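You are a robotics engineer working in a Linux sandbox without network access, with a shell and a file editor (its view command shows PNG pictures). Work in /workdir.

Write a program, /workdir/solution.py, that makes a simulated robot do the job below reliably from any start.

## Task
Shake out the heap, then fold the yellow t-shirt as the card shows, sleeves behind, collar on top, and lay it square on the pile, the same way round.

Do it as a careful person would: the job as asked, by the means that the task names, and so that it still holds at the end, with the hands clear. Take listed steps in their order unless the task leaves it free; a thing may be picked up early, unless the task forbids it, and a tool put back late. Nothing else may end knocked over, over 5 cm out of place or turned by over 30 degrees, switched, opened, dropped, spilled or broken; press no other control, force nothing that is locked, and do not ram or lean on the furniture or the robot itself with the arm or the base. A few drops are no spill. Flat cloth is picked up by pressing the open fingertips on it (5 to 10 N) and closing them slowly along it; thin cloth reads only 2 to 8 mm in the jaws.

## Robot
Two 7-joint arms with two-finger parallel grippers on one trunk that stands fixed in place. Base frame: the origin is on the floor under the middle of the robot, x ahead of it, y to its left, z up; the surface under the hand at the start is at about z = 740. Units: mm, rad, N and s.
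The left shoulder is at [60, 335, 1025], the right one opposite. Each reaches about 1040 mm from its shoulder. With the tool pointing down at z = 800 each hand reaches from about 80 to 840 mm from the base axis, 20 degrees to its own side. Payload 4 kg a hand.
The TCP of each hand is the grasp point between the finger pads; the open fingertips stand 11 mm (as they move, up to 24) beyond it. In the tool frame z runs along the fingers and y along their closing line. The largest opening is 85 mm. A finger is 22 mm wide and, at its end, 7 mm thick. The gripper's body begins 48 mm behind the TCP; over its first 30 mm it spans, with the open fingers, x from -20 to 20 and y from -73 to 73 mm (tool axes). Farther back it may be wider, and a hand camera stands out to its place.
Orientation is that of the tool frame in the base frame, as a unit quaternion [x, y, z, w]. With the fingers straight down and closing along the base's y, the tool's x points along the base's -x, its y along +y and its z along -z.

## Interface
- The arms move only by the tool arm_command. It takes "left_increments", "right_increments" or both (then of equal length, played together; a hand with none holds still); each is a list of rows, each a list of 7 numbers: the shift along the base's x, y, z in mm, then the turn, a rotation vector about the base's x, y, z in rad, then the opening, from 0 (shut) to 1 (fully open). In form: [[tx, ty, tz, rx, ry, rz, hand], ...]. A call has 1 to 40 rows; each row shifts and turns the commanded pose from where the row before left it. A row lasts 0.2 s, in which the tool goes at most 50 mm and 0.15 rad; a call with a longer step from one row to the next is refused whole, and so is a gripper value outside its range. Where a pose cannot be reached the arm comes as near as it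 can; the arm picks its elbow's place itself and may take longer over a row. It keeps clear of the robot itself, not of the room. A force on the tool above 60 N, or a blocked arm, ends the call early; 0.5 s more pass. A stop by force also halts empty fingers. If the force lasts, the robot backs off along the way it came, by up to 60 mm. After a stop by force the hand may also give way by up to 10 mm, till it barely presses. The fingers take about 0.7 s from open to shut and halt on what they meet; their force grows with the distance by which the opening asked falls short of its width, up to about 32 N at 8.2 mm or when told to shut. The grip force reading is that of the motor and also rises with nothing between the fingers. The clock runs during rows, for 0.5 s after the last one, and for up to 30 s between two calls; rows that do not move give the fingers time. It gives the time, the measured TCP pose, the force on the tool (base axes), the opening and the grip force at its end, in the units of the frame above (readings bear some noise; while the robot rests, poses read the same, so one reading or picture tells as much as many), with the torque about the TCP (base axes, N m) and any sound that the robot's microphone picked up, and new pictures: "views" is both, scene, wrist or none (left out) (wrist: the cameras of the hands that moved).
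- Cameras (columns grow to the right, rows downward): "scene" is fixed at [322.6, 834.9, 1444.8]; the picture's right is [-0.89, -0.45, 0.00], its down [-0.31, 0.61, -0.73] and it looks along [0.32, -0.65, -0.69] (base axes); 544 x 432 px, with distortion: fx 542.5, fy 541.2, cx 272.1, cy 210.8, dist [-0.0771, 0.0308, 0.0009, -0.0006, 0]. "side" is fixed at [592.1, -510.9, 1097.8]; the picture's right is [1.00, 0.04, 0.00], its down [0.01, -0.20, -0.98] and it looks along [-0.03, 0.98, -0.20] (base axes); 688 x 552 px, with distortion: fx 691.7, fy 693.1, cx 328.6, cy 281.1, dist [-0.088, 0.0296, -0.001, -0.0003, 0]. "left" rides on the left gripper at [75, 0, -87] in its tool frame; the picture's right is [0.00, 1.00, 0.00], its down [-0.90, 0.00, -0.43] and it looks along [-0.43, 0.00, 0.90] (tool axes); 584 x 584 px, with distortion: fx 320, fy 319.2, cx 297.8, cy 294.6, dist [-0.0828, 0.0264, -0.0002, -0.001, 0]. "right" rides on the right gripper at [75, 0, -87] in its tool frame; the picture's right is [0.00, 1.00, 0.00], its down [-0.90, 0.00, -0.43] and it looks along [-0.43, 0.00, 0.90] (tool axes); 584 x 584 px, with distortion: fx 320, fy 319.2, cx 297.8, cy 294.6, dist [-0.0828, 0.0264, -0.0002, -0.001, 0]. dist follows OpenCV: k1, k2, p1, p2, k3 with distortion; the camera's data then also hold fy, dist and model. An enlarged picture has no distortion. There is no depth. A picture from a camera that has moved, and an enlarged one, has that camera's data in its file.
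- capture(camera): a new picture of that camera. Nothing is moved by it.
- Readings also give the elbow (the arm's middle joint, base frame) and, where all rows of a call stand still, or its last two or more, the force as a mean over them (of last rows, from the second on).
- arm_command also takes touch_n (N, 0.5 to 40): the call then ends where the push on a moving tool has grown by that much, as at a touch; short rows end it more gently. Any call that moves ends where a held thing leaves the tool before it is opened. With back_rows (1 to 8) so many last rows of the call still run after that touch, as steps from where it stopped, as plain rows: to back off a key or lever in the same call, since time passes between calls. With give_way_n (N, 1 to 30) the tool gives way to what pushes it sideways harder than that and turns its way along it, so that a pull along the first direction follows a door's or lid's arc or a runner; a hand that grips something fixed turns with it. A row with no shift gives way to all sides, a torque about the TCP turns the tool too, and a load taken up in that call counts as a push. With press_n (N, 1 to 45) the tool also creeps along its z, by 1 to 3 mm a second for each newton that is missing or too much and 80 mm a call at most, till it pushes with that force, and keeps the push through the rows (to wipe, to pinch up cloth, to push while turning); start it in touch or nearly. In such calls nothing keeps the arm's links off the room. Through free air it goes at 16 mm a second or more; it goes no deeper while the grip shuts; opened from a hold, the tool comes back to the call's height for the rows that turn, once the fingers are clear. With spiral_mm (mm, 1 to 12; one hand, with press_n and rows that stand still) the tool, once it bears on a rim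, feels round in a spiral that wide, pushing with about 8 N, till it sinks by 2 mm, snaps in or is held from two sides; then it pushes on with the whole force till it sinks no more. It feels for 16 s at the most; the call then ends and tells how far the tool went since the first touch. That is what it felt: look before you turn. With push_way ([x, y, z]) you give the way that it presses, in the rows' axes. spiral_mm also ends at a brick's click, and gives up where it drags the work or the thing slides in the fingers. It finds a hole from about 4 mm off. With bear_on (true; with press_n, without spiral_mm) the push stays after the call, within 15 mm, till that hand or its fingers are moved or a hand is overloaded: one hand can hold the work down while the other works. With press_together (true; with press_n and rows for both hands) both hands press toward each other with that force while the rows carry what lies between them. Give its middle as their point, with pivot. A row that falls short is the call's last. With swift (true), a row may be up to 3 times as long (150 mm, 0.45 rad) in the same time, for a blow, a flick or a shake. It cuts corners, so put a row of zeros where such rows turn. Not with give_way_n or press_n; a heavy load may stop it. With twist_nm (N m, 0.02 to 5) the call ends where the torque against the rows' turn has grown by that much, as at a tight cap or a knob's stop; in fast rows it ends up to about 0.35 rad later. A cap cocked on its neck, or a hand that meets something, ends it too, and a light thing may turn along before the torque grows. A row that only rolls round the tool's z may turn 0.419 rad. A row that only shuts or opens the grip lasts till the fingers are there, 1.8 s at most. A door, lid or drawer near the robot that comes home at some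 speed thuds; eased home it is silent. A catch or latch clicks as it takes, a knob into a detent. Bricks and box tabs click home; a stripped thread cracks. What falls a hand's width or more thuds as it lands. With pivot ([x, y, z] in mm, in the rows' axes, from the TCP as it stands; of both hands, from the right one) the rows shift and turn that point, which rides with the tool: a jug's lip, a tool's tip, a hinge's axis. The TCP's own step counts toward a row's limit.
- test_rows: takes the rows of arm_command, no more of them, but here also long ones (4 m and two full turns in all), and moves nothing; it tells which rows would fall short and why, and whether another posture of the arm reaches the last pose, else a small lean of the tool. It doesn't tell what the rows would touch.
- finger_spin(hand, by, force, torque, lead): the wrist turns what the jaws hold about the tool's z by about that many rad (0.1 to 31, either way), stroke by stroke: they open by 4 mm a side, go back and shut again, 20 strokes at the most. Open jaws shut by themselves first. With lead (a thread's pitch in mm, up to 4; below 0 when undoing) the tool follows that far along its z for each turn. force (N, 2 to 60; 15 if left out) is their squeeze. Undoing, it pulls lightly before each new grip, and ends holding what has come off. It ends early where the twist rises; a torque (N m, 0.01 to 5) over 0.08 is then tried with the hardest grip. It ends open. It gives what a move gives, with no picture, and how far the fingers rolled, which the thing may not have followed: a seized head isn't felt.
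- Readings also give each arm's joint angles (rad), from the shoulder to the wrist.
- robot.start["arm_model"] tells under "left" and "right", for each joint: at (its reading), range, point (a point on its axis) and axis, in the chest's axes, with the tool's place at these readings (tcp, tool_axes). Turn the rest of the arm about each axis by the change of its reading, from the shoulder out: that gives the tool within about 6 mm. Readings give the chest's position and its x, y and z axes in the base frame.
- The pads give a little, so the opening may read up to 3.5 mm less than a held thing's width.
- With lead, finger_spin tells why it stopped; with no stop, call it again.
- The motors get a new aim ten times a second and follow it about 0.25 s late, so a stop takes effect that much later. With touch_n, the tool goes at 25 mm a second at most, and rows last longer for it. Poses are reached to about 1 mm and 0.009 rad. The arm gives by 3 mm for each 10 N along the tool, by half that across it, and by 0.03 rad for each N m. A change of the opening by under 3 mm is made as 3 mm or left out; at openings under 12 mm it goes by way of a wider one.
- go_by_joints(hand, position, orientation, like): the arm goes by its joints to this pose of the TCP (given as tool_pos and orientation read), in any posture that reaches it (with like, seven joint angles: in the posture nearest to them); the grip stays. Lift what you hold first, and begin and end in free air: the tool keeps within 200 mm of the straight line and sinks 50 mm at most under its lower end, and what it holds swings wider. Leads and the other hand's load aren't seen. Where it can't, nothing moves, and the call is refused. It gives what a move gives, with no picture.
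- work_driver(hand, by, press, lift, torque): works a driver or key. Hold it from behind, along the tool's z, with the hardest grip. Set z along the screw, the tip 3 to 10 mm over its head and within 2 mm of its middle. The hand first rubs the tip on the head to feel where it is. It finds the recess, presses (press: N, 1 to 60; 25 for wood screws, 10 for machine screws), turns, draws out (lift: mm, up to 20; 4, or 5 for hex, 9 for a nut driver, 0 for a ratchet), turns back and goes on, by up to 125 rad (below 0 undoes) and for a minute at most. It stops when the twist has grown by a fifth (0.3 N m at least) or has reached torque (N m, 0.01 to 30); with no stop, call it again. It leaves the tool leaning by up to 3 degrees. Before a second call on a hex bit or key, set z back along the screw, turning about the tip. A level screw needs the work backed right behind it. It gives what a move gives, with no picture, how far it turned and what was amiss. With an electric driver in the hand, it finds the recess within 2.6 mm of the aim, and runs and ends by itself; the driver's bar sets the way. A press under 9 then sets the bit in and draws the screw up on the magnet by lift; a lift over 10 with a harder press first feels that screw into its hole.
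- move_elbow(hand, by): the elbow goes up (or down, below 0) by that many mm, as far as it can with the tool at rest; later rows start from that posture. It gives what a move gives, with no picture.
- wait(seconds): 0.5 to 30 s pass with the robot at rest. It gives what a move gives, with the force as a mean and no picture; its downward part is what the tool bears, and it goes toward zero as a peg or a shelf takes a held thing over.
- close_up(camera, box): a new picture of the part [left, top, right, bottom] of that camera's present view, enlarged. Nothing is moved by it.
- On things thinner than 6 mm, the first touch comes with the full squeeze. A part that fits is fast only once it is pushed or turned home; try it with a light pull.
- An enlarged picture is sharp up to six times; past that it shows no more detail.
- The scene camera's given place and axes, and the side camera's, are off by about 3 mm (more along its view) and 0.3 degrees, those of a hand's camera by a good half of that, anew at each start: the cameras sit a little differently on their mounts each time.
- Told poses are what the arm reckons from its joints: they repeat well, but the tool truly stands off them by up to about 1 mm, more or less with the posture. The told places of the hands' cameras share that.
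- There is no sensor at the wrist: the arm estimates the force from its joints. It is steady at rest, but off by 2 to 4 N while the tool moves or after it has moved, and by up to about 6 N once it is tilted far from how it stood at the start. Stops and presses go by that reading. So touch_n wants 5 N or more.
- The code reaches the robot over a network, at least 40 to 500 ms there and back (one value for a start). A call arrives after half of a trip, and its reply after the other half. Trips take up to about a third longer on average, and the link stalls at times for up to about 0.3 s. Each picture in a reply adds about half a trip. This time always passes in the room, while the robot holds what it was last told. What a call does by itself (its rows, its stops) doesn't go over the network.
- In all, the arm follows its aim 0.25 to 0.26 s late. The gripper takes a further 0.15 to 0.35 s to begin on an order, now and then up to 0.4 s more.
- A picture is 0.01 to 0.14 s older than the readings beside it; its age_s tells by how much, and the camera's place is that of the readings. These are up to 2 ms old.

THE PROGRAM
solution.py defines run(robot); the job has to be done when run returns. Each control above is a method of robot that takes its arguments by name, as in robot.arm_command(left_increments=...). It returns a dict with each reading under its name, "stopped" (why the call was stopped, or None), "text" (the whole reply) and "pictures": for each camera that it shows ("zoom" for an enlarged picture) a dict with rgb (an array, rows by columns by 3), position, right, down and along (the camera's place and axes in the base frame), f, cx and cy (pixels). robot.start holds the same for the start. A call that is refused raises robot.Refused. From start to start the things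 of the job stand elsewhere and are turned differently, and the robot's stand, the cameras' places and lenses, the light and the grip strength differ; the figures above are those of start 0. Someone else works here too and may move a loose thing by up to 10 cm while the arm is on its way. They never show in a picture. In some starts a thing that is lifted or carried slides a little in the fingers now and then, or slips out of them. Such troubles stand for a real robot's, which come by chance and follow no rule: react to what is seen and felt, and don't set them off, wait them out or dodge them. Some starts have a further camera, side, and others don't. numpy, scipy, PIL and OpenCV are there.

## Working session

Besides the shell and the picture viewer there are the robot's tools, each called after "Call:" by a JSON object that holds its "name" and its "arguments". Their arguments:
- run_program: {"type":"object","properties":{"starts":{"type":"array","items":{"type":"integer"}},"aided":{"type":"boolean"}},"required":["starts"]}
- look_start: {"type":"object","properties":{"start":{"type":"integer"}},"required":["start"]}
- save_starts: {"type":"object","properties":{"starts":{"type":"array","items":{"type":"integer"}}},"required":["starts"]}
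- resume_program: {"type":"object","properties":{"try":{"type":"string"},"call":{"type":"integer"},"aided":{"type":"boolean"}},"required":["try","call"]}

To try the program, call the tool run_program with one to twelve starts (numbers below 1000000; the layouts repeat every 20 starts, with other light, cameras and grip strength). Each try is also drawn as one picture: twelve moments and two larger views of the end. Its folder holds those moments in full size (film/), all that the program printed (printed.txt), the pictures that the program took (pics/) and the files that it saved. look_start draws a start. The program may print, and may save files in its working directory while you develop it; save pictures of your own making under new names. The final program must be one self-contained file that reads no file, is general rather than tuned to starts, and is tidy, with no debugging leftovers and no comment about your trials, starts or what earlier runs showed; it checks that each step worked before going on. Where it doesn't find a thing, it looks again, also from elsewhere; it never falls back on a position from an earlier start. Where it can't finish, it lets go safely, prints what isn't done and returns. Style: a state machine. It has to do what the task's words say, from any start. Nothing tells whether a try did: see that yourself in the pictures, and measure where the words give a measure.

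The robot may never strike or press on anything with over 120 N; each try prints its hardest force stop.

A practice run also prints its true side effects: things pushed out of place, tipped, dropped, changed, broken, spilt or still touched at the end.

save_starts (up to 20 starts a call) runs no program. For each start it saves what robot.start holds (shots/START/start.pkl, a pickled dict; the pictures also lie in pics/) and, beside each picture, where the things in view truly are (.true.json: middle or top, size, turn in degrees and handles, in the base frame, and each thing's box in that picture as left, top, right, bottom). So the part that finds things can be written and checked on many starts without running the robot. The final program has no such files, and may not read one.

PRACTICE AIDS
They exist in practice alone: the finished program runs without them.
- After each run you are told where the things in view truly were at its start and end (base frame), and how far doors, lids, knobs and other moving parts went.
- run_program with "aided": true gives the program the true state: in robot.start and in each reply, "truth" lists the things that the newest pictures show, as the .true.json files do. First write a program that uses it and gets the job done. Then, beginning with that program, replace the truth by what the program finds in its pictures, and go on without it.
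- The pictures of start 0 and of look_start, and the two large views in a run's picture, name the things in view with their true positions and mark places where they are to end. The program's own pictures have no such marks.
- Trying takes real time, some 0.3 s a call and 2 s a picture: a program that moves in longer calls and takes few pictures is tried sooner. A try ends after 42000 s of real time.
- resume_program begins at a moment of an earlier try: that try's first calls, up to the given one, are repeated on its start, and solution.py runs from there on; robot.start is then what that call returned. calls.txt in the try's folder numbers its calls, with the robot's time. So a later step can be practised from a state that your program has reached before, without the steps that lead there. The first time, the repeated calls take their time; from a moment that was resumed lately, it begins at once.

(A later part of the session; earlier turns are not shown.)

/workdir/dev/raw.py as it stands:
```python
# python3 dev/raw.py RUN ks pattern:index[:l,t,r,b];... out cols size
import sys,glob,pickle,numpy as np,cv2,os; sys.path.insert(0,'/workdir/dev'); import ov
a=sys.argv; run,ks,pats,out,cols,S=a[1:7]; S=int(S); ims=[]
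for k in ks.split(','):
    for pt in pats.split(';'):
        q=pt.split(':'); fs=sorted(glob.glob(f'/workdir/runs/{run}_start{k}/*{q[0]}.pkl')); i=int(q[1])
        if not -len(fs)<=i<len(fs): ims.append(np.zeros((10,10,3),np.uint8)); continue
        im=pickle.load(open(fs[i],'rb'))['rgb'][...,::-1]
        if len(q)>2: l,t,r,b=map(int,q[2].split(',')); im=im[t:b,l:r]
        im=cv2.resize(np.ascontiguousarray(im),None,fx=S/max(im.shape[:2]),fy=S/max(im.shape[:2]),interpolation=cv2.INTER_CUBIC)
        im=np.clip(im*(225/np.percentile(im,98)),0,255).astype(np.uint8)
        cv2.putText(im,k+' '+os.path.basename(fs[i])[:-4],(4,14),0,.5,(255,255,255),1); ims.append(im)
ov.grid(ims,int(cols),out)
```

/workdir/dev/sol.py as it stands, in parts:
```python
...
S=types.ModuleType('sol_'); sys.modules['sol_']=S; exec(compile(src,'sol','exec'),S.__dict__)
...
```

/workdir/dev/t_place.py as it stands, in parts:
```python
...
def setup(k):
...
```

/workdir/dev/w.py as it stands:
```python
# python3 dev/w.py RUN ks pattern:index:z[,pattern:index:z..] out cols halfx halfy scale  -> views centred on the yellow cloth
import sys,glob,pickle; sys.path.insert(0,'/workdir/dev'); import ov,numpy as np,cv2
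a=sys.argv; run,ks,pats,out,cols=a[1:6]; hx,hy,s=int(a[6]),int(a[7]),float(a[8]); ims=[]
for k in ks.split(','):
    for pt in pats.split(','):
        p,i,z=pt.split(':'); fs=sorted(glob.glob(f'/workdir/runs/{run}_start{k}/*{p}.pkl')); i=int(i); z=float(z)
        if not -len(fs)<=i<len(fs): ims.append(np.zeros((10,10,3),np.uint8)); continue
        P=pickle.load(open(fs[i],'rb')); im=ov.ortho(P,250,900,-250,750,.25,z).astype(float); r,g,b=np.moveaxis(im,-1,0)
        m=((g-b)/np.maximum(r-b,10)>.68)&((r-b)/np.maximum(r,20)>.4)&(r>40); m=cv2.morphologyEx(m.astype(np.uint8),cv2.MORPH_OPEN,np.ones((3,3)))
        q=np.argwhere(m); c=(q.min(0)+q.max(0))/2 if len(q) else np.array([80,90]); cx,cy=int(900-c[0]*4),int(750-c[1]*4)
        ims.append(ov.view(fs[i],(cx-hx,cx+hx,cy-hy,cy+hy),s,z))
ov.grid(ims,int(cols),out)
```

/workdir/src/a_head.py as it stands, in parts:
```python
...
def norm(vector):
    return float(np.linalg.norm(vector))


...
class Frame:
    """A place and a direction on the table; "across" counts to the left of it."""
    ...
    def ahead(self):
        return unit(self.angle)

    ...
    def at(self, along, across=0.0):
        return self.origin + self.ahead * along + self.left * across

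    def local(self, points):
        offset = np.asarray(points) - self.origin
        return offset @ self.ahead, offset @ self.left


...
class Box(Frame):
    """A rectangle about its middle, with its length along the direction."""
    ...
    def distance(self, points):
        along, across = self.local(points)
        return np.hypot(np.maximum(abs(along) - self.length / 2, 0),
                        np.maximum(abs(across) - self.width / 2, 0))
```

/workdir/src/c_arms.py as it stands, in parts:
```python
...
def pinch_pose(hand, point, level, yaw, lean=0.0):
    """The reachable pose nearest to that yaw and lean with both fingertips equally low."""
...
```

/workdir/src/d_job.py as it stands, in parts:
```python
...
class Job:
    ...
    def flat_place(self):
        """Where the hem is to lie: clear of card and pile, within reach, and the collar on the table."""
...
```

```bash
cd /workdir; cat runs/012_start49/log.txt | cut -c1-250
```

```text
[survey] #1 t=5 real=22 l:[491, 399, 1200] F[-1, 1, -2] w85.2 g0 r:[411, -120, 1060] F[0, 0, 0] w85.2 g0
[survey.find_pile] #3 t=7 real=33 r:[400, -80, 1121] F[0, 0, -1] w85.2 g0
[survey.find_pile.view_pile] #5 t=10 real=46 r:[553, -164, 1131] F[0, 1, 0] w85.2 g0
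[survey.find_pile.view_pile] #8 t=13 real=60 r:[554, -36, 1131] F[0, 1, 0] w85.2 g0
     neckline 0.92 3
     neckline 0.1 -177
     layout 9 {'HALF_WIDTH': {-1: 82, 1: 80}}
     pile ([624, -36], 3.0, 218, 183) 796.6 edge 346.0 place ([778, 313], -2.0)
[assess.look] #11 t=16 real=73 l:[492, 390, 1199] F[0, 0, -1] w85.2 g0 r:[411, -121, 1060] F[0, 0, 1] w85.2 g0
     truth 09_assess_leftzoom {'corners': [[664, 369, 744], [516, 538, 748], [465, 465, 742], [634, 321, 744]], 'top_z': 851.0, 'own_corners': [[642, 425, 741], [570, 416, 741], [514, 519, 741], [618, 344, 741]], 'lies_open': 0.2, 'neck': [479, 443, 
     assess SHAKE hem None face_up False top None
     targets {'left': [522, 523, 740, 119, 0, 0], 'right': [624, 339, 740, 89, 1, 44]}
[shake.pinch] #15 t=22 real=155 l:[521, 522, 746] F[1, 1, -1] w50.5 g0 r:[626, 339, 753] F[0, 2, -1] w50.5 g0
[shake.pinch] #16 t=26 real=368 l:[522, 522, 746] F[-2, 0, 6] w3.1 g41 r:[626, 342, 751] F[-1, 2, 7] w2.8 g41
[shake] #17 t=30 real=617 l:[520, 526, 1178] F[-1, 1, -2] w2.8 g41 r:[520, 232, 1173] F[0, 1, 0] w2.8 g41
     ! off right 12 0.02 [520, 235, 1185, 89, 19, 24] [1.007, 0.682, 0.412, 0.555, -0.321, 1.408, 0.773]
[shake] #18 t=32 real=696 l:[521, 550, 1178] F[1, 1, -3] w2.8 g41 r:[520, 207, 1174] F[0, 2, 0] w2.8 g41
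     ! off right 11 0.01 [520, 210, 1185, 89, 19, 22] [1.011, 0.654, 0.466, 0.597, -0.353, 1.436, 0.813]
[shake] #19 t=33 real=758 l:[520, 574, 1180] F[0, 0, -2] w2.8 g41 r:[520, 182, 1174] F[0, 2, 0] w2.8 g41
     ! off right 11 0.01 [520, 185, 1185, 89, 17, 19] [0.988, 0.646, 0.466, 0.586, -0.339, 1.504, 0.827]
[shake] #20 t=34 real=792 l:[519, 600, 1179] F[0, 0, -2] w2.8 g41 r:[520, 157, 1175] F[0, 2, -1] w2.8 g41
[shake] #21 t=35 real=826 l:[520, 600, 1179] F[0, 0, -2] w2.8 g40 r:[520, 157, 1175] F[0, 1, 0] w2.8 g41
[shake.shake_between] #22 t=39 real=949 l:[520, 600, 1180] F[-1, 0, -2] w2.8 g41 r:[520, 157, 1175] F[-1, 1, -2] w2.8 g41
[shake] #23 t=45 real=1213 l:[695, 570, 784] F[1, 0, -1] w2.8 g41 r:[375, 567, 779] F[-1, 1, -1] w2.8 g40
     ! off right 11 0.02 [375, 570, 790, 89, 13, 45] [1.278, 1.381, 0.307, 0.51, -0.572, 0.492, 0.614]
[shake.let_go] #24 t=48 real=1297 l:[695, 570, 885] F[-1, 0, 0] w60.5 g0 r:[375, 567, 880] F[0, 2, -1] w60.5 g0
[assess.look] #25 t=53 real=1314 l:[493, 392, 1193] F[-1, 0, -1] w85.2 g0 r:[409, -123, 1050] F[-1, -1, 0] w85.2 g0
     truth 12_assess_leftzoom {'corners': [[707, 283, 752], [749, 567, 742], [352, 580, 766], [394, 262, 742]], 'top_z': 782.0, 'own_corners': [[394, 262, 742], [707, 283, 752], [738, 558, 745], [366, 570, 765]], 'lies_open': 0.63, 'neck': [533, 440,
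     neckline 0.09 -86
     assess SPREAD hem ([550, 264], -85.8) face_up True top None
     targets {'left': [400, 268, 740, 139, 0, 0], 'right': [701, 289, 740, 49, 22, 26]}
[spread.pinch] #29 t=59 real=1358 l:[399, 269, 744] F[-1, 2, 2] w27.9 g1 r:[702, 287, 749] F[-2, 1, 5] w28.5 g0
[spread.pinch] #30 t=62 real=1438 l:[401, 270, 744] F[2, 2, 6] w1.9 g41 r:[701, 289, 749] F[-3, 2, 7] w1.9 g40
[spread] #31 t=67 real=1601 l:[477, 517, 1217] F[0, 1, -2] w1.6 g40 r:[480, 219, 1210] F[-1, 2, -2] w1.9 g41
[spread.shake_between] #32 t=70 real=1738 l:[478, 517, 1217] F[0, 0, -2] w1.6 g41 r:[480, 219, 1210] F[0, 1, -1] w1.9 g41
[spread] #33 t=75 real=1906 l:[765, 460, 749] F[0, 0, 0] w1.6 g40 r:[759, 163, 748] F[-2, 0, 6] w1.9 g40
[spread.let_go] #34 t=78 real=2027 l:[794, 460, 849] F[0, 0, 0] w27.6 g0 r:[786, 162, 843] F[0, 1, 0] w27.9 g0
[assess.look] #35 t=82 real=2038 l:[490, 389, 1198] F[0, 1, -1] w84.9 g0 r:[410, -124, 1050] F[0, 0, 0] w85.2 g0
     truth 15_assess_leftzoom {'corners': [[801, 161, 748], [798, 464, 748], [451, 526, 747], [472, 66, 742]], 'top_z': 775.0, 'own_corners': [[790, 459, 752], [791, 161, 752], [469, 78, 748], [482, 529, 751]], 'lies_open': 1.0, 'neck': [372, 311, 74
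     neckline 0.31 179
     assess RIGHT_SLEEVE hem ([804, 307], -0.5) face_up False top ([360, 315], -0.8)
     side -1 top ([360, 315], -0.8) [[-139, -205, -250, -225, -162, -161, -160, -159, -160, -159], [139, 206, 242, 223, 165, 165, 163, 161, 159, 159]]
     targets {'left': [470, 75, 740, -1, 0, 0]}
[fold_sleeve.pinch] #39 t=87 real=2080 l:[468, 75, 746] F[-1, 0, 0] w31.9 g0
[fold_sleeve.pinch] #40 t=90 real=2196 l:[470, 75, 745] F[0, 2, 6] w1.9 g41
[fold_sleeve] #41 t=94 real=2366 l:[471, 371, 775] F[0, 1, -2] w1.9 g41
[fold_sleeve.let_go] #42 t=96 real=2422 l:[472, 371, 875] F[-1, 1, -1] w31.9 g0
[fold_sleeve.check_sleeve.look] #43 t=99 real=2434 l:[490, 389, 1195] F[0, 0, -2] w85.2 g0 r:[410, -123, 1051] F[-2, 0, 0] w85.2 g0
     truth 18_fold_sleeve_leftzoom {'corners': [[795, 463, 747], [456, 526, 749], [359, 249, 742], [782, 190, 756]], 'top_z': 774.0, 'own_corners': [[787, 457, 751], [782, 211, 749], [487, 388, 748], [478, 522, 752]], 'lies_open': 0.73, 'neck': [372,
     side 1 top ([360, 315], -0.8) [[-79, -82, -83, -84, -84, -84, -90, -100, -110, -119], [136, 204, 235, 214, 160, 159, 158, 157, 157, 156]]
     targets {'left': [488, 537, 740, -1, 0, 0]}
[fold_sleeve.pinch] #47 t=104 real=2480 l:[485, 536, 743] F[-1, 1, 2] w32.5 g0
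[fold_sleeve.pinch] #48 t=107 real=2571 l:[488, 534, 744] F[0, -1, 7] w2.5 g41
[fold_sleeve] #49 t=111 real=2747 l:[482, 264, 776] F[1, 0, -2] w2.5 g41
[fold_sleeve.let_go] #50 t=114 real=2799 l:[482, 263, 876] F[-1, 0, -2] w32.5 g0
[fold_sleeve.check_sleeve.look_at_strip.look] #51 t=117 real=2810 l:[490, 391, 1196] F[-1, 0, -2] w85.2 g0 r:[410, -123, 1051] F[-1, 0, 0] w85.2 g0
     truth 21_fold_sleeve_leftzoom {'corners': [[786, 416, 749], [380, 390, 744], [358, 259, 742], [782, 191, 756]], 'top_z': 773.0, 'own_corners': [[753, 438, 751], [782, 212, 750], [491, 382, 752], [469, 253, 753]], 'lies_open': 0.51, 'neck': [373,
     corner -1 top ([360, 320], -2.0) [[-76, -81, -81, -84, -83, -84, -89, -98, -107, -115], [78, 82, 82, 83, 84, 88, 91, 94, 114, 132]]
     targets {'left': [789, 195, 740, -2, 28, -1]}
[fold_corner.pinch] #55 t=122 real=2849 l:[788, 197, 749] F[-1, 1, 2] w27.9 g0
[fold_corner.pinch] #56 t=125 real=2921 l:[789, 196, 749] F[0, 1, 7] w1.9 g41
[fold_corner] #57 t=127 real=2989 l:[775, 273, 752] F[-2, -2, 4] w1.9 g41
[fold_corner.let_go] #58 t=130 real=3080 l:[775, 300, 850] F[0, 0, -1] w27.6 g0
[fold_corner.look_at_strip.look] #59 t=133 real=3092 l:[490, 390, 1194] F[0, 1, -2] w85.2 g0 r:[410, -123, 1051] F[-1, 1, 0] w85.2 g0
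     truth 24_fold_corner_leftzoom {'corners': [[787, 271, 751], [771, 433, 742], [380, 390, 744], [373, 244, 748]], 'top_z': 780.0, 'own_corners': [[753, 441, 751], [763, 309, 752], [492, 382, 752], [469, 253, 753]], 'lies_open': 0.47, 'neck': [373,
     corner 1 top ([360, 320], -1.8) [[-76, -80, -82, -84, -85, -86, -83, -74, -62, -49], [79, 81, 81, 82, 85, 89, 91, 93, 110, 134]]
     targets {'left': [756, 437, 740, -2, 28, -1]}
[fold_corner.pinch] #63 t=138 real=3133 l:[754, 437, 748] F[1, 1, 2] w27.9 g0
[fold_corner.pinch] #64 t=141 real=3222 l:[756, 435, 749] F[-1, 0, 8] w1.9 g41
[fold_corner] #65 t=143 real=3303 l:[774, 330, 752] F[1, 1, 3] w1.6 g41
[fold_corner.let_go] #66 t=146 real=3378 l:[772, 304, 849] F[1, 0, -3] w27.6 g0
[fold_corner.look_at_strip.look] #67 t=149 real=3389 l:[490, 392, 1194] F[0, 1, -2] w85.2 g0 r:[410, -123, 1051] F[0, 1, 0] w85.2 g0
     truth 27_fold_corner_leftzoom {'corners': [[802, 355, 742], [380, 390, 744], [358, 259, 742], [783, 230, 751]], 'top_z': 780.0, 'own_corners': [[773, 301, 762], [767, 276, 750], [492, 383, 751], [469, 253, 753]], 'lies_open': 0.47, 'neck': [373,
     strip top ([360, 322], -2.4) [[-77, -81, -83, -84, -85, -89, -91, -86, -83, -79], [77, 81, 82, 83, 86, 88, 86, 81, 75, 68]]
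     targets {'left': [792, 348, 743, 106, 4, -15], 'right': [774, 249, 743, 73, 17, 53]}
[fold_hem.pinch] #71 t=154 real=3433 l:[790, 350, 750] F[-2, 0, 4] w36.0 g0 r:[776, 246, 755] F[-2, 2, 4] w36.3 g1
[fold_hem.pinch] #72 t=157 real=3556 l:[790, 350, 749] F[-2, 0, 6] w1.9 g40 r:[776, 248, 755] F[-3, 3, 7] w0.9 g41
[fold_hem.pinch.let_go] #75 t=162 real=3793 l:[790, 350, 842] F[-1, 0, 0] w36.0 g0 r:[774, 246, 845] F[-1, 3, -2] w35.6 g0
[look] #76 t=166 real=3810 l:[492, 391, 1195] F[-1, 1, -1] w85.2 g0 r:[409, -122, 1050] F[0, 0, 0] w85.2 g0
     truth 32_look_leftzoom {'corners': [[807, 362, 747], [391, 396, 744], [362, 267, 742], [787, 226, 748]], 'top_z': 776.0, 'own_corners': [[787, 299, 758], [775, 278, 749], [503, 384, 751], [473, 255, 753]], 'lies_open': 0.47, 'neck': [380, 317, 7
     strip top ([360, 322], -2.4) [[-72, -77, -81, -84, -87, -91, -93, -89, -86, -81], [82, 85, 84, 83, 84, 85, 85, 82, 77, 72]]
     targets {'left': [787, 350, 743, 103, 3, -16], 'right': [772, 251, 743, 70, 17, 47]}
[fold_hem.pinch] #80 t=172 real=3886 l:[785, 350, 749] F[0, 0, -2] w42.5 g0 r:[773, 249, 754] F[-2, 1, 5] w42.5 g0
[fold_hem.pinch] #81 t=179 real=4167 l:[787, 350, 748] F[-2, 0, 7] w4.7 g41 r:[772, 251, 755] F[-2, 3, 8] w3.1 g6
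[fold_hem] #82 t=183 real=4309 l:[407, 369, 764] F[0, 0, 0] w4.7 g41 r:[404, 268, 760] F[0, 2, 1] w1.9 g41
[fold_hem.let_go] #85 t=187 real=4436 l:[374, 371, 863] F[-1, 1, -2] w41.9 g0 r:[371, 269, 860] F[0, 2, -2] w41.9 g0
[fold_hem.look] #86 t=190 real=4445 l:[409, 319, 1123] F[0, 0, -3] w85.2 g0 r:[409, -123, 1050] F[0, 1, 0] w85.2 g0
     truth 37_fold_hem_leftzoom {'corners': [[583, 236, 771], [586, 402, 759], [388, 389, 761], [398, 257, 742]], 'top_z': 785.0, 'own_corners': [[375, 327, 744], [397, 308, 761], [514, 392, 748], [484, 262, 750]], 'lies_open': 0.24, 'neck': [398, 31
     packet ([480, 321], 0.0, 223, 178)
[turn_over.find_pile] #90 t=193 real=4457 r:[399, -82, 1110] F[-1, 0, -2] w85.2 g0
[turn_over.find_pile.view_pile] #92 t=196 real=4467 r:[543, -167, 1121] F[0, -1, 0] w85.2 g0
     truth 40_turn_over_rightzoom {'corners': [[583, 236, 771], [586, 402, 759], [388, 389, 761], [398, 257, 742]], 'top_z': 785.0, 'own_corners': [[375, 327, 744], [397, 308, 761], [514, 392, 748], [484, 262, 750]], 'lies_open': 0.24, 'neck': [398, 
[turn_over.find_pile.view_pile] #95 t=198 real=4476 r:[542, -37, 1121] F[0, -1, 1] w85.2 g0
     truth 42_turn_over_rightzoom {'corners': [[583, 236, 771], [586, 402, 759], [388, 389, 761], [398, 257, 742]], 'top_z': 785.0, 'own_corners': [[375, 327, 744], [397, 308, 761], [514, 392, 748], [484, 262, 750]], 'lies_open': 0.24, 'neck': [398, 
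     neckline 0.9 3
     neckline 0.08 -177
[turn_over] #98 t=201 real=4491 r:[409, -122, 1051] F[-1, 0, 1] w85.2 g0
     targets {'left': [574, 376, 748, 88, -1, -16], 'right': [573, 266, 748, 88, 1, 20]}
[turn_over.pinch] #99 t=205 real=4535 l:[572, 377, 750] F[0, 0, 2] w56.4 g0 r:[573, 263, 749] F[-1, 1, 3] w56.4 g1
[turn_over.pinch] #100 t=209 real=4736 l:[574, 378, 752] F[-2, 0, 7] w7.8 g37 r:[574, 265, 752] F[-2, 0, 7] w8.1 g26
[turn_over] #101 t=215 real=5047 l:[750, 25, 1007] F[-2, -1, -2] w7.1 g37 r:[756, -87, 1007] F[-1, 2, 0] w7.8 g25
     pile ([624, -36], 3.0, 220, 184) 792.5
[turn_over] #105 t=220 real=5275 l:[550, 15, 815] F[0, -1, 1] w7.1 g37 r:[551, -98, 811] F[0, 2, 2] w7.8 g24
[turn_over.let_go] #108 t=224 real=5401 l:[519, 14, 918] F[-1, 0, -1] w56.1 g0 r:[521, -99, 915] F[0, 3, -1] w56.7 g0
[inspect.look_on_pile] #109 t=226 real=5411 l:[448, 420, 1046] F[0, 0, -2] w85.2 g0
[inspect.look_on_pile.view_pile] #110 t=230 real=5422 r:[563, -39, 1122] F[0, 0, 0] w85.2 g0
     truth 49_inspect_rightzoom {'corners': [[731, -102, 817], [713, 43, 810], [528, 43, 816], [527, -123, 818]], 'top_z': 832.0, 'own_corners': [[718, -8, 802], [707, -69, 806], [606, 34, 816], [639, -100, 810]], 'lies_open': 0.24, 'neck': [725, -37
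     neckline 0.78 3
[inspect.view_pile] #113 t=233 real=5436 r:[563, -128, 1122] F[0, 0, 0] w85.2 g0
     truth 51_inspect_rightzoom {'corners': [[731, -102, 817], [713, 43, 810], [528, 43, 816], [527, -123, 818]], 'top_z': 832.0, 'own_corners': [[718, -8, 802], [707, -69, 806], [606, 34, 816], [639, -100, 810]], 'lies_open': 0.24, 'neck': [725, -37
     targets {'left': [528, 12, 802, 93, 1, -16], 'right': [532, -98, 802, 93, -1, 20]}
[straighten.pinch] #116 t=237 real=5473 l:[527, 11, 809] F[-1, 0, 0] w36.9 g0 r:[529, -100, 807] F[-1, 1, 2] w36.3 g0
[straighten.pinch] #117 t=240 real=5586 l:[531, 12, 809] F[2, 1, 8] w4.0 g41 r:[530, -100, 807] F[-1, -1, 8] w4.3 g41
[straighten] #118 t=242 real=5705 l:[519, 13, 813] F[1, 1, 0] w3.7 g41 r:[525, -98, 812] F[0, 1, 1] w4.0 g41
[straighten.let_go] #121 t=245 real=5833 l:[503, 13, 918] F[0, 1, -2] w36.3 g0 r:[509, -100, 916] F[0, 1, -1] w36.0 g0
[inspect.look_on_pile] #122 t=249 real=5844 l:[446, 420, 1044] F[-1, 0, -2] w85.2 g0
[inspect.look_on_pile.view_pile] #123 t=252 real=5853 r:[565, -37, 1125] F[-1, 1, 0] w84.9 g0
     truth 55_inspect_rightzoom {'corners': [[719, -103, 822], [698, 49, 806], [507, 39, 815], [515, -122, 808]], 'top_z': 833.0, 'own_corners': [[709, -2, 801], [704, -63, 804], [595, 36, 816], [632, -95, 808]], 'lies_open': 0.25, 'neck': [715, -36,
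     neckline 0.79 3
[inspect.view_pile] #126 t=255 real=5863 r:[565, -126, 1125] F[0, 0, 0] w84.9 g0
     truth 57_inspect_rightzoom {'corners': [[719, -103, 822], [698, 49, 806], [507, 39, 815], [515, -122, 808]], 'top_z': 833.0, 'own_corners': [[709, -2, 801], [704, -63, 804], [595, 36, 816], [632, -95, 808]], 'lies_open': 0.25, 'neck': [715, -36,
```

```bash
cd /workdir; grep -B3 -A3 "held thing left" runs/*/log.txt | cut -c1-260; echo; for f in runs/01*/log.txt; do echo -n "$f "; grep -m1 "^\[shake.pinch.*g[1-9][0-9]" $f | sed 's/.* w\([0-9.]*\) g\([0-9]*\) r.* w\([0-9.]*\) g\([0-9]*\)/\1 \2 \3 \4/' ; done
```

```text
runs/004_start15/log.txt-[spread] t=23.9 real=1288 l:[519.4, 589.9, 1148.7] F[-2.1, 0.3, -2.3] w6.0 g7.9 r:[514.9, 165.4, 1150.4] F[0.7, 2.9, -1.3] w4.3 g2.2
runs/004_start15/log.txt-     tension 420 1.3
runs/004_start15/log.txt-[spread] t=25.1 real=1372 l:[519.1, 610.0, 1148.6] F[-1.9, 1.2, -2.9] w6.0 g8.4 r:[515.4, 146.2, 1151.2] F[1.3, 2.4, -0.6] w0.0 g17.2
runs/004_start15/log.txt:     > stopped in row 1 (right hand): the held thing left the tool; the commanded pose is now the measured one
runs/004_start15/log.txt-     ! off left 3.5 0.0 [-0.316, 0.613, 0.62, 0.73, -0.356, 1.869, -0.841] [291.0, 411.9, 1366.9]
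runs/004_start15/log.txt-     ! off right 0.7 0.01 [0.902, 0.731, 0.386, 0.492, -0.304, 1.669, 0.892] [239.9, -111.9, 1336.0]
runs/004_start15/log.txt-     tension 460 0.6
--
runs/006_start1/log.txt-     assess SHAKE hem None face_up False top ([334, 559], -16.5) laid [337.17796689 573.52205923]
runs/006_start1/log.txt-[shake.pinch] #60 t=124 real=2888 l:[378, 606, 744] F[-3, 0, 2] w50.0 g0 r:[675, 330, 747] F[-1, -5, 3] w50.0 g0
runs/006_start1/log.txt-[shake.pinch] #61 t=126 real=2968 l:[378, 606, 745] F[-3, -1, 6] w12.4 g2 r:[678, 331, 749] F[-3, -3, 0] w3.2 g28
runs/006_start1/log.txt:     > stopped in row 6 (right hand): the held thing left the tool; the commanded pose is now the measured one
runs/006_start1/log.txt-[put_down.lay_loose.let_go] #62 t=130 real=3025 l:[379, 607, 844] F[-2, 1, 2] w50.3 g0 r:[678, 331, 849] F[-2, -2, -1] w50.0 g0
runs/006_start1/log.txt-[assess.look] #63 t=135 real=3044 l:[492, 392, 1200] F[1, -2, 1] w85.2 g0 r:[409, -120, 1060] F[1, -3, 0] w85.2 g0
runs/006_start1/log.txt-     truth 27_assess_leftzoom {'corners': [[736, 584, 742], [360, 619, 748], [323, 446, 744], [686, 321, 750]], 'top_z': 776.0, 'own_corners': [[730, 577, 745], [696, 335, 756], [436, 550, 747], [387, 533, 746]], 'lies_open': 0.57, 'nec

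runs/011_start21/log.txt 3.3 24 3.6 9
runs/011_start22/log.txt 5.2 9 2.9 35
runs/011_start23/log.txt 4.8 5 3.2 25
runs/011_start24/log.txt 4.0 44 2.8 7
runs/011_start26/log.txt 3.4 24 2.7 25
runs/011_start27/log.txt 4.8 21 2.9 22
runs/011_start29/log.txt 2.8 40 3.2 39
runs/011_start33/log.txt 4.3 24 4.1 8
runs/011_start34/log.txt 4.4 16 2.7 26
runs/011_start36/log.txt 3.5 36 3.3 36
runs/011_start37/log.txt 2.8 41 3.2 40
runs/011_start39/log.txt 3.2 21 3.2 21
runs/012_start40/log.txt 4.8 43 3.1 11
runs/012_start41/log.txt 4.4 28 1.6 29
runs/012_start42/log.txt 4.8 44 2.7 6
runs/012_start44/log.txt 4.3 34 2.9 34
runs/012_start45/log.txt 3.2 26 3.6 26
runs/012_start47/log.txt 5.9 10 2.7 26
runs/012_start48/log.txt runs/012_start49/log.txt 3.1 41 2.8 41
runs/012_start51/log.txt 4.3 25 3.9 9
runs/012_start52/log.txt 5.6 5 3.2 28
runs/012_start58/log.txt 4.0 34 3.2 34
runs/012_start59/log.txt 3.2 33 3.2 34
```

```bash
cd /workdir; for f in runs/011*/log.txt runs/012*/log.txt; do echo "$f $(grep -B1 -m1 '^\[fold_hem.pinch\]' $f | head -1 | cut -c14-) $(grep 'strip top' $f | tail -1 | cut -c16-45) $(grep '^\[fold_hem.pinch\]' $f | tail -1 | grep -o 'w[0-9.]* ' | tr -d '\n')"; done; sed -n 30,56p src_011/d_job.py
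```

```text
runs/011_start21/log.txt   
runs/011_start22/log.txt {'left': [783, 343, 743, 78, 2, 8], 'right': [761, 229, 743, 75, 13, 48]} ([350, 382], -12.0) [[-86, -89 w2.9 w2.9 
runs/011_start23/log.txt {'left': [740, 431, 743, 79, 0, 0]} ([322, 525], -11.1) [[-95, -97 w2.8 
runs/011_start24/log.txt {'left': [715, 391, 743, 90, 0, -16], 'right': [706, 279, 743, 84, 6, 52]} ([281, 362], -0.2) [[-50, -60, w2.8 w1.6 
runs/011_start26/log.txt {'left': [802, 382, 743, 74, 5, 17], 'right': [789, 270, 743, 68, 23, 56]} ([364, 386], -7.3) [[-91, -93, w2.3 w1.9 
runs/011_start27/log.txt {'left': [743, 402, 743, 71, 0, 0]} ([340, 569], -19.5) [[-87, -89 w2.4 
runs/011_start29/log.txt {'left': [762, 363, 743, 90, 0, -16], 'right': [772, 251, 743, 72, 17, 51]} ([353, 326], -0.4) [[-79, -82, w2.8 w0.0 
runs/011_start33/log.txt {'left': [721, 386, 743, 81, -3, -16], 'right': [727, 272, 743, 81, 8, 53]} ([299, 399], -9.0) [[-80, -89, w3.1 w2.4 
runs/011_start34/log.txt {'left': [762, 385, 743, 83, -1, -8], 'right': [758, 272, 743, 74, 16, 54]} ([321, 374], -7.3) [[-73, -78, w3.1 w3.1 
runs/011_start36/log.txt {'left': [774, 357, 743, 80, 0, 0], 'right': [753, 247, 743, 77, 12, 51]} ([344, 384], -10.3) [[-63, -72 w4.4 w2.9 
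runs/011_start37/log.txt {'left': [759, 341, 743, 86, 0, 0]} ([328, 371], -4.1) [[-79, -85, w1.6 
runs/011_start39/log.txt {'left': [702, 410, 743, 89, 0, -16], 'right': [699, 298, 743, 83, 6, 52]} ([284, 368], -1.0) [[-86, -91, w2.3 w2.3 
runs/012_start40/log.txt {'left': [755, 429, 743, 92, 0, -14], 'right': [756, 328, 743, 68, 23, 57]} ([317, 368], 1.8) [[-82, -87,  w3.6 w2.8 
runs/012_start41/log.txt {'left': [765, 505, 743, 73, 1, 4], 'right': [724, 401, 743, 61, 31, 56]} ([340, 562], -16.9) [[-81, -85 w2.4 w2.4 
runs/012_start42/log.txt {'left': [823, 354, 743, 68, 10, 26], 'right': [792, 259, 743, 65, 22, 49]} ([378, 402], -12.6) [[-75, -79 w3.3 w3.3 
runs/012_start44/log.txt {'left': [719, 433, 743, 92, 0, -16], 'right': [713, 333, 743, 77, 13, 56]} ([276, 378], 1.8) [[-74, -80,  w4.1 w4.9 
runs/012_start45/log.txt {'left': [805, 366, 743, 71, 6, 17], 'right': [788, 268, 743, 68, 22, 56]} ([371, 387], -9.9) [[-79, -85, w2.9 w4.0 
runs/012_start47/log.txt {'left': [759, 470, 743, 74, 0, 0], 'right': [731, 374, 743, 68, 25, 61]} ([341, 548], -16.1) [[-72, -77 w3.5 w1.6 
runs/012_start48/log.txt {'left': [803, 378, 743, 75, 6, 21], 'right': [785, 280, 743, 66, 24, 53]} ([355, 402], -9.2) [[-88, -89, w3.2 w2.8 
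runs/012_start49/log.txt {'left': [792, 348, 743, 106, 4, -15], 'right': [774, 249, 743, 73, 17, 53]} ([360, 322], -2.4) [[-72, -77, w4.7 w3.1 
runs/012_start51/log.txt {'left': [759, 410, 743, 96, 2, -16], 'right': [769, 322, 743, 63, 26, 52]} ([346, 305], 6.4) [[-85, -88,  w3.1 w3.9 
runs/012_start52/log.txt {'left': [779, 388, 743, 81, 1, 6], 'right': [757, 290, 743, 72, 18, 53]} ([345, 409], -9.4) [[-75, -80, w2.8 w2.8 
runs/012_start58/log.txt {'left': [768, 439, 743, 104, 4, -16], 'right': [771, 338, 743, 62, 30, 56]} ([357, 316], 7.7) [[-84, -87,  w2.4 w3.6 
runs/012_start59/log.txt {'left': [729, 481, 743, 106, 4, -15], 'right': [754, 385, 743, 55, 38, 54]} ([322, 318], 16.0) [[-95, -94, w2.4 w5.6 
class Job:
    MAX_VISITS = {State.SHAKE: 4, State.SPREAD: 6, State.FOLD_SIDES: 3}
    RIGHT_REST = pose((410, -120), 1060, 30, unit(30) * 10)
    TIP_GRIP = (50.0, 20.0)         # opening, and how far in from the edge the pinch is set
    HEM_GRIP = (40.0, 16.0)
    CROSS_GRIP, CROSS_ASKEW = (36.0, 12.0), 45.0
    SLEEVE_GRIP = (32.0, 10.0)
    CORNER_GRIP = (28.0, 8.0)
    STRIP_GRIP = (36.0, 13.0)
    PACKET_GRIP = (36.0, 8.0)
    SHAKE_SPACING = 440.0
    SHAKE_PATH = ((165, 1175), (175, 1080), (310, 910), (450, 815), (570, 790))
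    CARD_MARGIN = 10.0
    SPREAD_RELEASE = (10.0, 24.0)    # height, and sweep
    HALF_WIDTH = 86.0
    SIDE_APEX, SIDE_LEAN = (0.5, 1.0), 35.0
    SIDE_RELEASE = (30.0, 0.0)
    SIDE_GIVE = 7.0
    CORNER_FIRST = False
    CORNER_TURN, CORNER_OVER, CORNER_SHORT = 45.0, 16.0, 16.0
    CORNER_RELEASE = (15.0, 26.0)
    HEM_BEND = 15.0
    HEM_HANDS = HANDS
    HEM_RELEASE = (30.0, 34.0)
    PILE_LEAN = 30.0
    PILE_RELEASE = (20.0, 18.0, 12.0)
```

```bash
cd /workdir; ls runs/012_start40 | sed -n 25,40p; python3 dev/raw.py 012 40,45,47,48,44,59 "fold_hem_left:0;fold_hem_side:0;fold_hem_leftzoom:-1" out/a.png 6 260
```

```text
25_fold_corner_leftzoom.pkl
26_fold_corner_left.pkl
27_fold_corner_left.pkl
28_fold_corner_leftzoom.pkl
29_fold_hem_left.pkl
30_fold_hem_side.pkl
31_fold_hem_left.pkl
32_fold_hem_left.pkl
33_fold_hem_leftzoom.pkl
34_turn_over_right.pkl
35_turn_over_right.pkl
36_turn_over_rightzoom.pkl
37_turn_over_right.pkl
38_turn_over_rightzoom.pkl
39_turn_over_left.pkl
40_turn_over_scene.pkl
```

View /workdir/out/a.png

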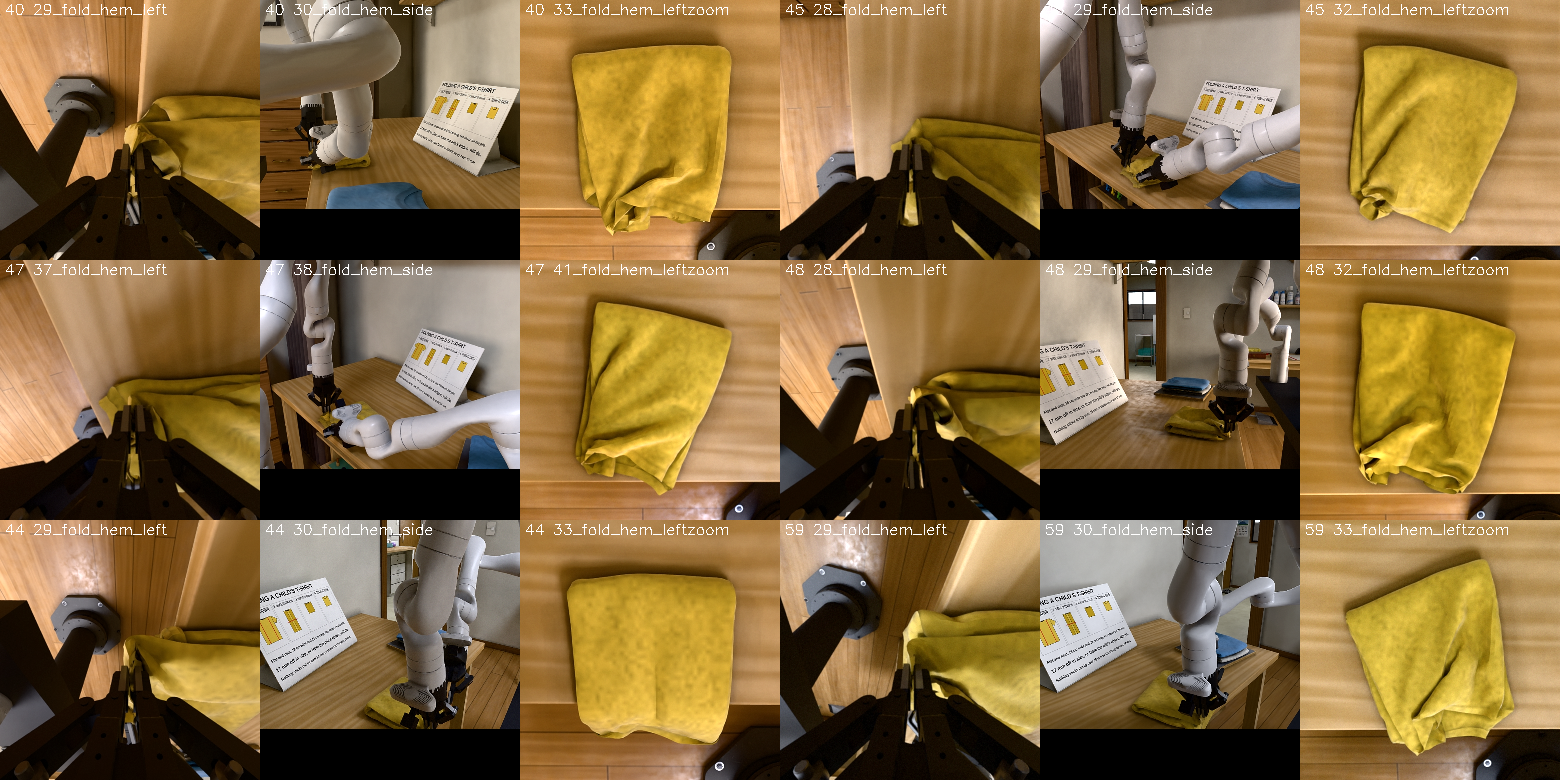

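```bash
cd /workdir; python3 dev/w.py 011 22,23,26,27,33,37,39,36 "fold_corners_leftzoom:-1:746,fold_hem_leftzoom:-1:754,inspect_rightzoom:0:816" out/b.png 6 240 150 0.7
```

```text
(no output)
```

View /workdir/out/b.png

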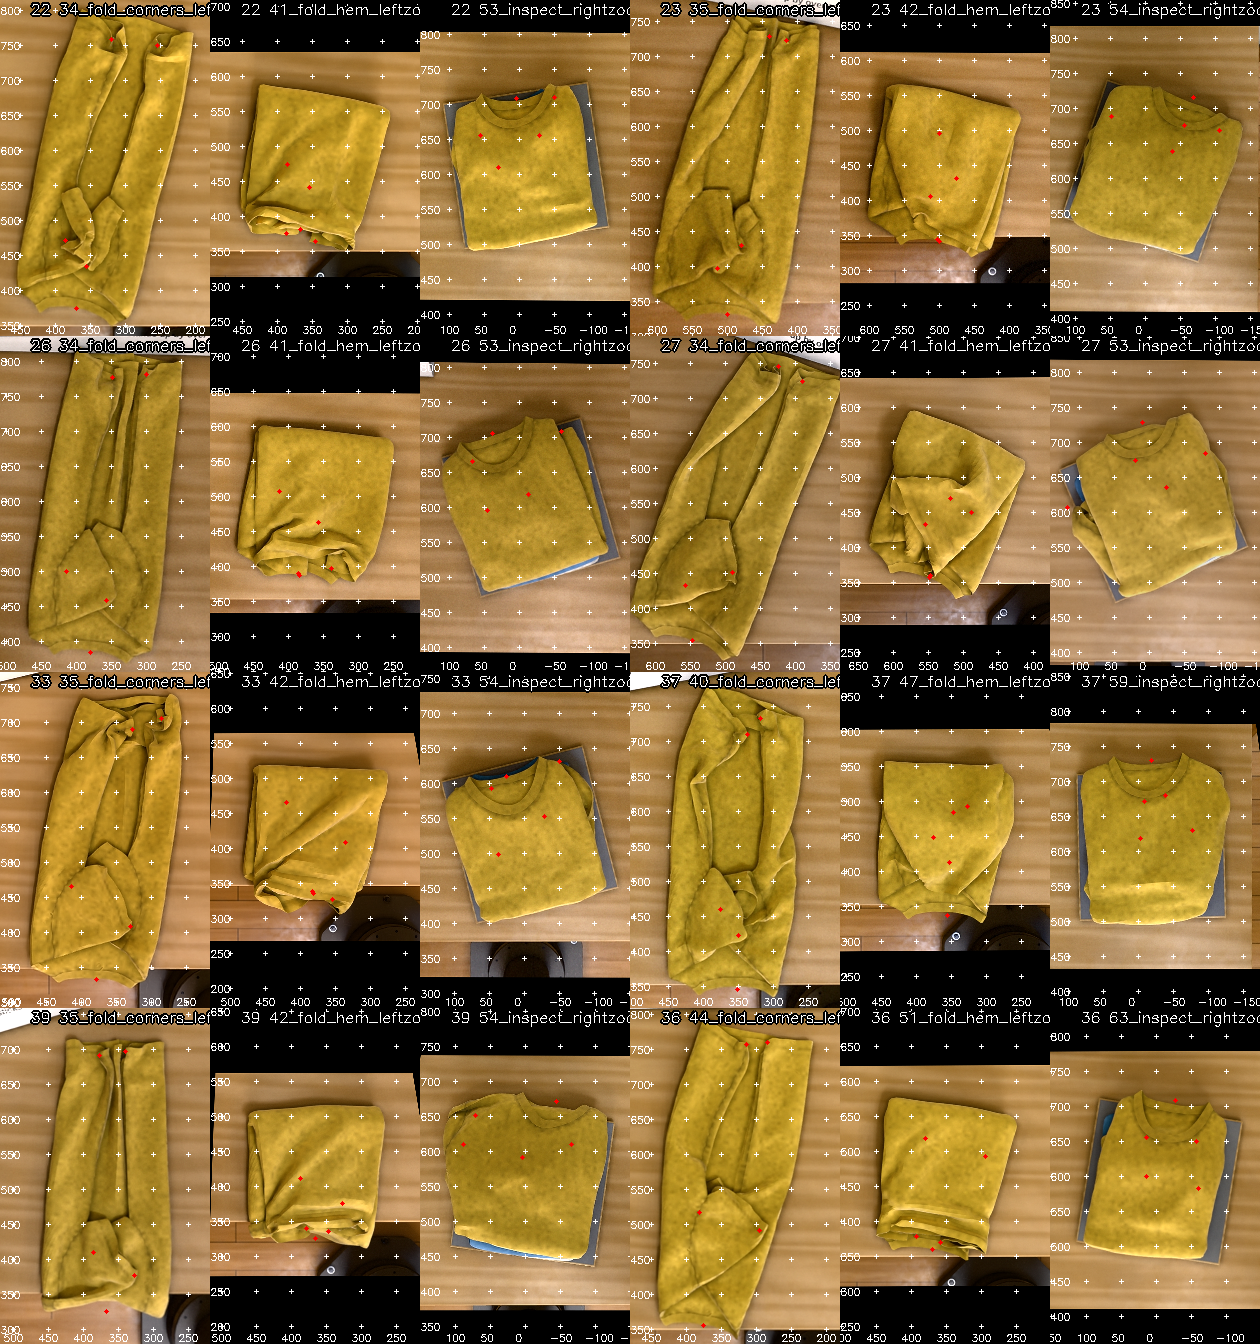

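```bash
cd /workdir; grep -n "! off\|> " runs/012_start42/log.txt runs/012_start52/log.txt | cut -c1-230 | tail -24; grep -h "! off right" runs/01*/log.txt | sed 's/.*\] \[//; s/\]//' | awk -F, '{print $3}' | sort -n | awk '{a[NR]=$1} END{print NR, a[1],a[2],a[3],a[4],a[5],a[6],a[7],a[8],a[9],a[10],a[12],a[15],a[20],a[int(NR/2)],a[NR-3],a[NR]}'; grep -h "! off left" runs/01*/log.txt | cut -c1-150 | tail; cat dev/t_place.py; cat dev/sol.py
```

```text
runs/012_start42/log.txt:89:     ! off left 110 0.12 [587, 396, 756, 77, -4, -18] [0.084, 0.81, 0.702, 1.367, -0.719, 1.391, -0.503]
runs/012_start42/log.txt:90:     ! off right 116 0.09 [566, 315, 758, 77, 7, 29] [0.412, 1.452, -1.766, 0.927, -1.543, -1.326, 3.065]
runs/012_start42/log.txt:91:     > right hand out of reach, approached as far as the arm can: row 11 (row 11: joint 7 at its end (1 is at the shoulder); short by 8.0 mm and 0.017 rad)
runs/012_start42/log.txt:94:     ! off right 26 0.01 [551, 269, 900, 73, 6, 26] [0.412, 1.421, -1.737, 0.916, -1.581, -1.321, 3.061]
runs/012_start42/log.txt:95:     > right hand out of reach, approached as far as the arm can: row 2 (row 2: joint 7 at its end (1 is at the shoulder); short by 25.0 mm and 0.0 rad)
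runs/012_start52/log.txt:128:     ! off left 113 0.12 [552, 432, 754, 81, -3, -16] [-0.017, 0.707, 0.583, 1.503, -0.604, 1.255, -0.518]
runs/012_start52/log.txt:129:     ! off right 131 0.13 [530, 314, 754, 81, 3, 20] [0.511, 1.419, -1.798, 0.84, -1.525, -1.536, 3.063]
runs/012_start52/log.txt:130:     > right hand out of reach, approached as far as the arm can: row 11 (row 11: joint 7 at its end (1 is at the shoulder); short by 26.0 mm and 0.052 rad)
runs/012_start52/log.txt:133:     ! off right 20 0.0 [513, 254, 900, 74, 4, 17] [0.518, 1.422, -1.857, 0.836, -1.482, -1.573, 3.065]
runs/012_start52/log.txt:134:     > right hand out of reach, approached as far as the arm can: row 2 (row 2: joint 7 at its end (1 is at the shoulder); short by 20.0 mm and 0.0 rad)
26 -1.857 -1.798 -1.766 -1.737 -0.74 -0.202 -0.127 -0.093 -0.077 -0.002 0.257 0.314 0.372 0.26 0.466 1.03
     ! off left 16 0.05 [395, 12, 820, 107, 4, -16] [3.06, -0.684, 2.251, 2.042, 0.716, 0.504, -3.061]
     ! off left 102 0.01 [386, 22, 921, 104, 3, -16] [3.058, -0.675, 2.241, 2.054, 0.705, 0.503, -3.065]
     ! off left 110 0.12 [587, 396, 756, 77, -4, -18] [0.084, 0.81, 0.702, 1.367, -0.719, 1.391, -0.503]
     ! off left 104 0.01 [442, 63, 929, 83, 26, -32] [-0.243, 0.757, -0.883, 2.438, -0.37, -0.534, -1.346]
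     ! off left 113 0.12 [552, 432, 754, 81, -3, -16] [-0.017, 0.707, 0.583, 1.503, -0.604, 1.255, -0.518]
from sol import *
import json,itertools,math,os
from fake2 import CARD
CARD=dict(CARD)
def setup(k):
    j=S.Job.__new__(S.Job)
    fs=sum([files(r,k,'01_survey_left') for r in('009','006','010','011','012')],[])
    if fs:
        pl=S.Plan(load(fs[0]),740); j.card=pl.card(); j.edge=pl.table_edge()
        if j.card is None: j.card=np.empty((0,2))
    else:
        a,b=np.array(CARD[k],float); j.card=np.linspace(a,b,100); j.edge=347.
    T=sum([json.load(open(f))['things'] for f in glob.glob(f'/workdir/shots/{k}/pics/*.true.json')],[])
    b=[t for t in T if 'blue' in t['name']][0]; j.pile=S.Box(np.array(b['centre'][:2]),b['yaw']+90,220,184)
    return j,bool(fs)
if __name__=='__main__':
  for k in range(20):
    j,real=setup(k); board=S.Box(j.pile.origin,j.pile.angle,255,255); out=[]
    for angle in (-24,-18,-12,-6,0,6,12,18):
        best=None
        for y in range(280,621,10):
            line=S.Frame(np.array([j.edge+16.,y]),angle); line.origin[1]-=220*line.ahead[1]
            along,across=line.local(j.card); room=along[abs(across)<170].min(initial=1e9)-8
            hem=S.Frame(line.at(min(room,440)),angle)
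            tips=np.array([hem.at(-350,s*245) for s in(-1,1)])
            rs=[tips[0],hem.at(-280,-210),*(hem.at(-s,-160) for s in(0,80,160))]
            reach=S.norm(hem.at(-15,-60)-S.SHOULDERS['right'][:2]); over=j.edge-hem.at(-440)[0]
            if board.distance(rs).min()<22 or reach>985: continue
            c=(round(over),round(tips[:,0].min()-j.edge),round(reach),y)
            if best is None or c[0]<best[0]-3: best=c
        out.append('%3d %3d %3d %3d'%best if best else ' '*15)
    print(f'{k:2d}{"*" if real else " "}',' | '.join(out))
import sys,types,pickle,glob,re,numpy as np,cv2
src=''.join(open(f'/workdir/src/{n}.py').read() for n in('a_head','b_vision','c_arms','d_job'))
S=types.ModuleType('sol_'); sys.modules['sol_']=S; exec(compile(src,'sol','exec'),S.__dict__)
def load(f): return pickle.load(open(f,'rb'))
def yel(p):
    t=[t for t in p.get('truth') or [] if 'yellow' in t['name']]; return t[0] if t else None
def files(run,k,pat): return sorted(glob.glob(f'/workdir/runs/{run}_start{k}/*{pat}.pkl'))
```

```bash
cd /workdir/dev; cat > t_place2.py <<'E'
from t_place import *
for k in range(20):
    j,real=setup(k); board=S.Box(j.pile.origin,j.pile.angle,255,255); out=[]
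    for angle in (-18,-12,-6,0,6,12):
        best=None
        for y in range(280,621,10):
            line=S.Frame(np.array([j.edge+16.,y]),angle); line.origin[1]-=220*line.ahead[1]
            along,across=line.local(j.card); room=along[abs(across)<172].min(initial=1e9)-10
            hem=S.Frame(line.at(min(room,440)),angle)
            tips=np.array([hem.at(-350,s*245) for s in(-1,1)])
            rs=[tips[0],hem.at(-280,-210),*(hem.at(-s,-160) for s in(0,80,160))]
            over=j.edge-hem.at(-440)[0]
            if board.distance(rs).min()<25: continue
            try: t=S.pinch_pose('right',hem.at(-13,-55),743,angle+90,16)
            except S.Trouble: continue
            c=(round(over),round(tips[:,0].min()-j.edge),round(t[3]-angle-90),round(S.norm(t[4:])),y)
            if best is None or c[0]<best[0]-5: best=c
        out.append('%3d %3d %3d %2d %3d'%best if best else ' '*18)
    p=j.flat_place(); t=S.pinch_pose('right',p.at(-13,-55),743,p.angle+90,16)
    print(f'{k:2d}{"*" if real else " "}',' | '.join(out),'now',p.angle,round(j.edge-p.at(-440)[0]),round(t[3]-p.angle-90))
E
python3 t_place2.py
```

```text
 0*  33 -23   0 28 300 |  34   4   0 38 310 |  37  27  -9 50 360 |  31  59 -18 62 380 |  14  50 -36 64 390 |                    now 2 26 -24
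 1*   8   2  -9 66 500 |  29   8 -24 66 500 |  51  13 -30 66 490 |  69  21 -30 66 480 |  83 -19 -33 66 470 |  88 -51 -42 64 470 now -18 11 -6
 2* -16  26   0 52 390 | -16  53  -6 54 350 | -16  80 -15 60 350 | -16 106 -30 64 370 |                    |                    now -12 -16 -6
 3*  24 -14 -15 66 530 |  23  14 -18 64 490 |  47  17 -18 62 460 |  65  25  -9 48 340 |  68  -4 -15 50 330 |  69 -32 -21 52 330 now -12 25 -15
 4*  57 -47  -6 66 530 |  65 -28  -9 66 500 |  65  -1 -21 66 490 |  60  30 -15 50 370 |  48  15 -33 64 430 |                    now 0 60 -15
 5* -11  21   0 50 390 | -13  50  -3 56 350 | -12  76 -18 60 380 |   3  87 -27 62 390 |  11  52 -42 66 410 |                    now -12 -13 -3
 6*   8   1 -15 66 520 |  10  27 -24 66 490 |   6  58 -33 66 460 |   6  84 -21 58 350 |  20  44 -30 60 370 |  30   7 -39 64 390 now -2 3 -18
 7*  -2  12 -15 66 510 |  24  13 -18 66 490 |  43  21 -30 66 490 |  64  26 -27 66 470 |  76 -13 -12 54 340 |  82 -45 -21 52 350 now -18 4 -6
 8* -12  22   0 60 430 | -11  48  -6 56 370 | -11  75 -21 66 410 |   5  85 -30 66 410 |  20  44 -33 62 390 |                    now -10 -15 -9
 9*  15  -6  -9 66 510 |  16  21 -21 66 490 |  14  50  -6 52 310 |   1  89 -18 60 330 |  -2  65 -30 58 330 |  13  24 -42 66 380 now -2 6 -15
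10   17  -7  -9 66 510 |  17  20 -15 64 470 |  17  46 -21 64 440 |  35  55 -30 64 440 |  48  16 -36 66 440 |  56 -19 -45 64 440 now -8 24 -6
11   57 -47   0 32 360 |  53 -16   0 42 360 |  42  22  -3 50 330 |  29  61 -15 54 330 |  16  48 -30 64 370 |  29   8 -36 66 380 now 2 24 -18
12*  -3  13 -24 66 520 |   6  31   0 54 350 |  -2  66 -18 56 380 | -15 105 -36 66 400 |                    |                    now -10 4 -6
13   -8  18  -9 66 490 |  12  25 -24 66 490 |  39  25 -21 62 460 |  54  36 -27 66 460 |  68  -5 -30 66 450 |  74 -37 -39 64 450 now -18 -5 -6
14*  36 -26   0 30 330 |  31   6   0 42 330 |  21  43  -6 54 330 |   7  83 -27 66 400 |  21  43 -36 64 400 |  32   5 -45 66 410 now -6 21 -6
15*  41 -32  -3 66 510 |  36   1 -24 66 510 |  27  37 -27 66 470 |  28  62 -15 52 330 |  37  27 -24 58 360 |  49 -12 -33 58 380 now -2 26 -12
16* -14  23 -15 66 500 |  -5  42 -15 66 450 |  -9  73 -30 64 430 | -16 106 -33 62 380 |                    |                    now -10 3 -6
17   39 -29 -18 66 540 |  49 -12   0 38 330 |  40  24  -3 48 320 |  31  59 -18 52 350 |  15  49 -30 60 360 |  23  15 -51 66 410 now 2 26 -18
18   49 -40  -9 64 530 |  53 -16 -24 66 520 |  52  11  -3 46 330 |  45  45 -12 54 340 |  32  32 -24 58 350 |  21  16 -48 64 400 now 2 39 -15
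19*  81 -72   0 24 330 |  80 -43   0 30 320 |  71  -7   0 40 310 |  79  11  -9 52 370 |  69  -5 -21 58 390 |  60 -23 -48 66 450 now 0 79 -9
```

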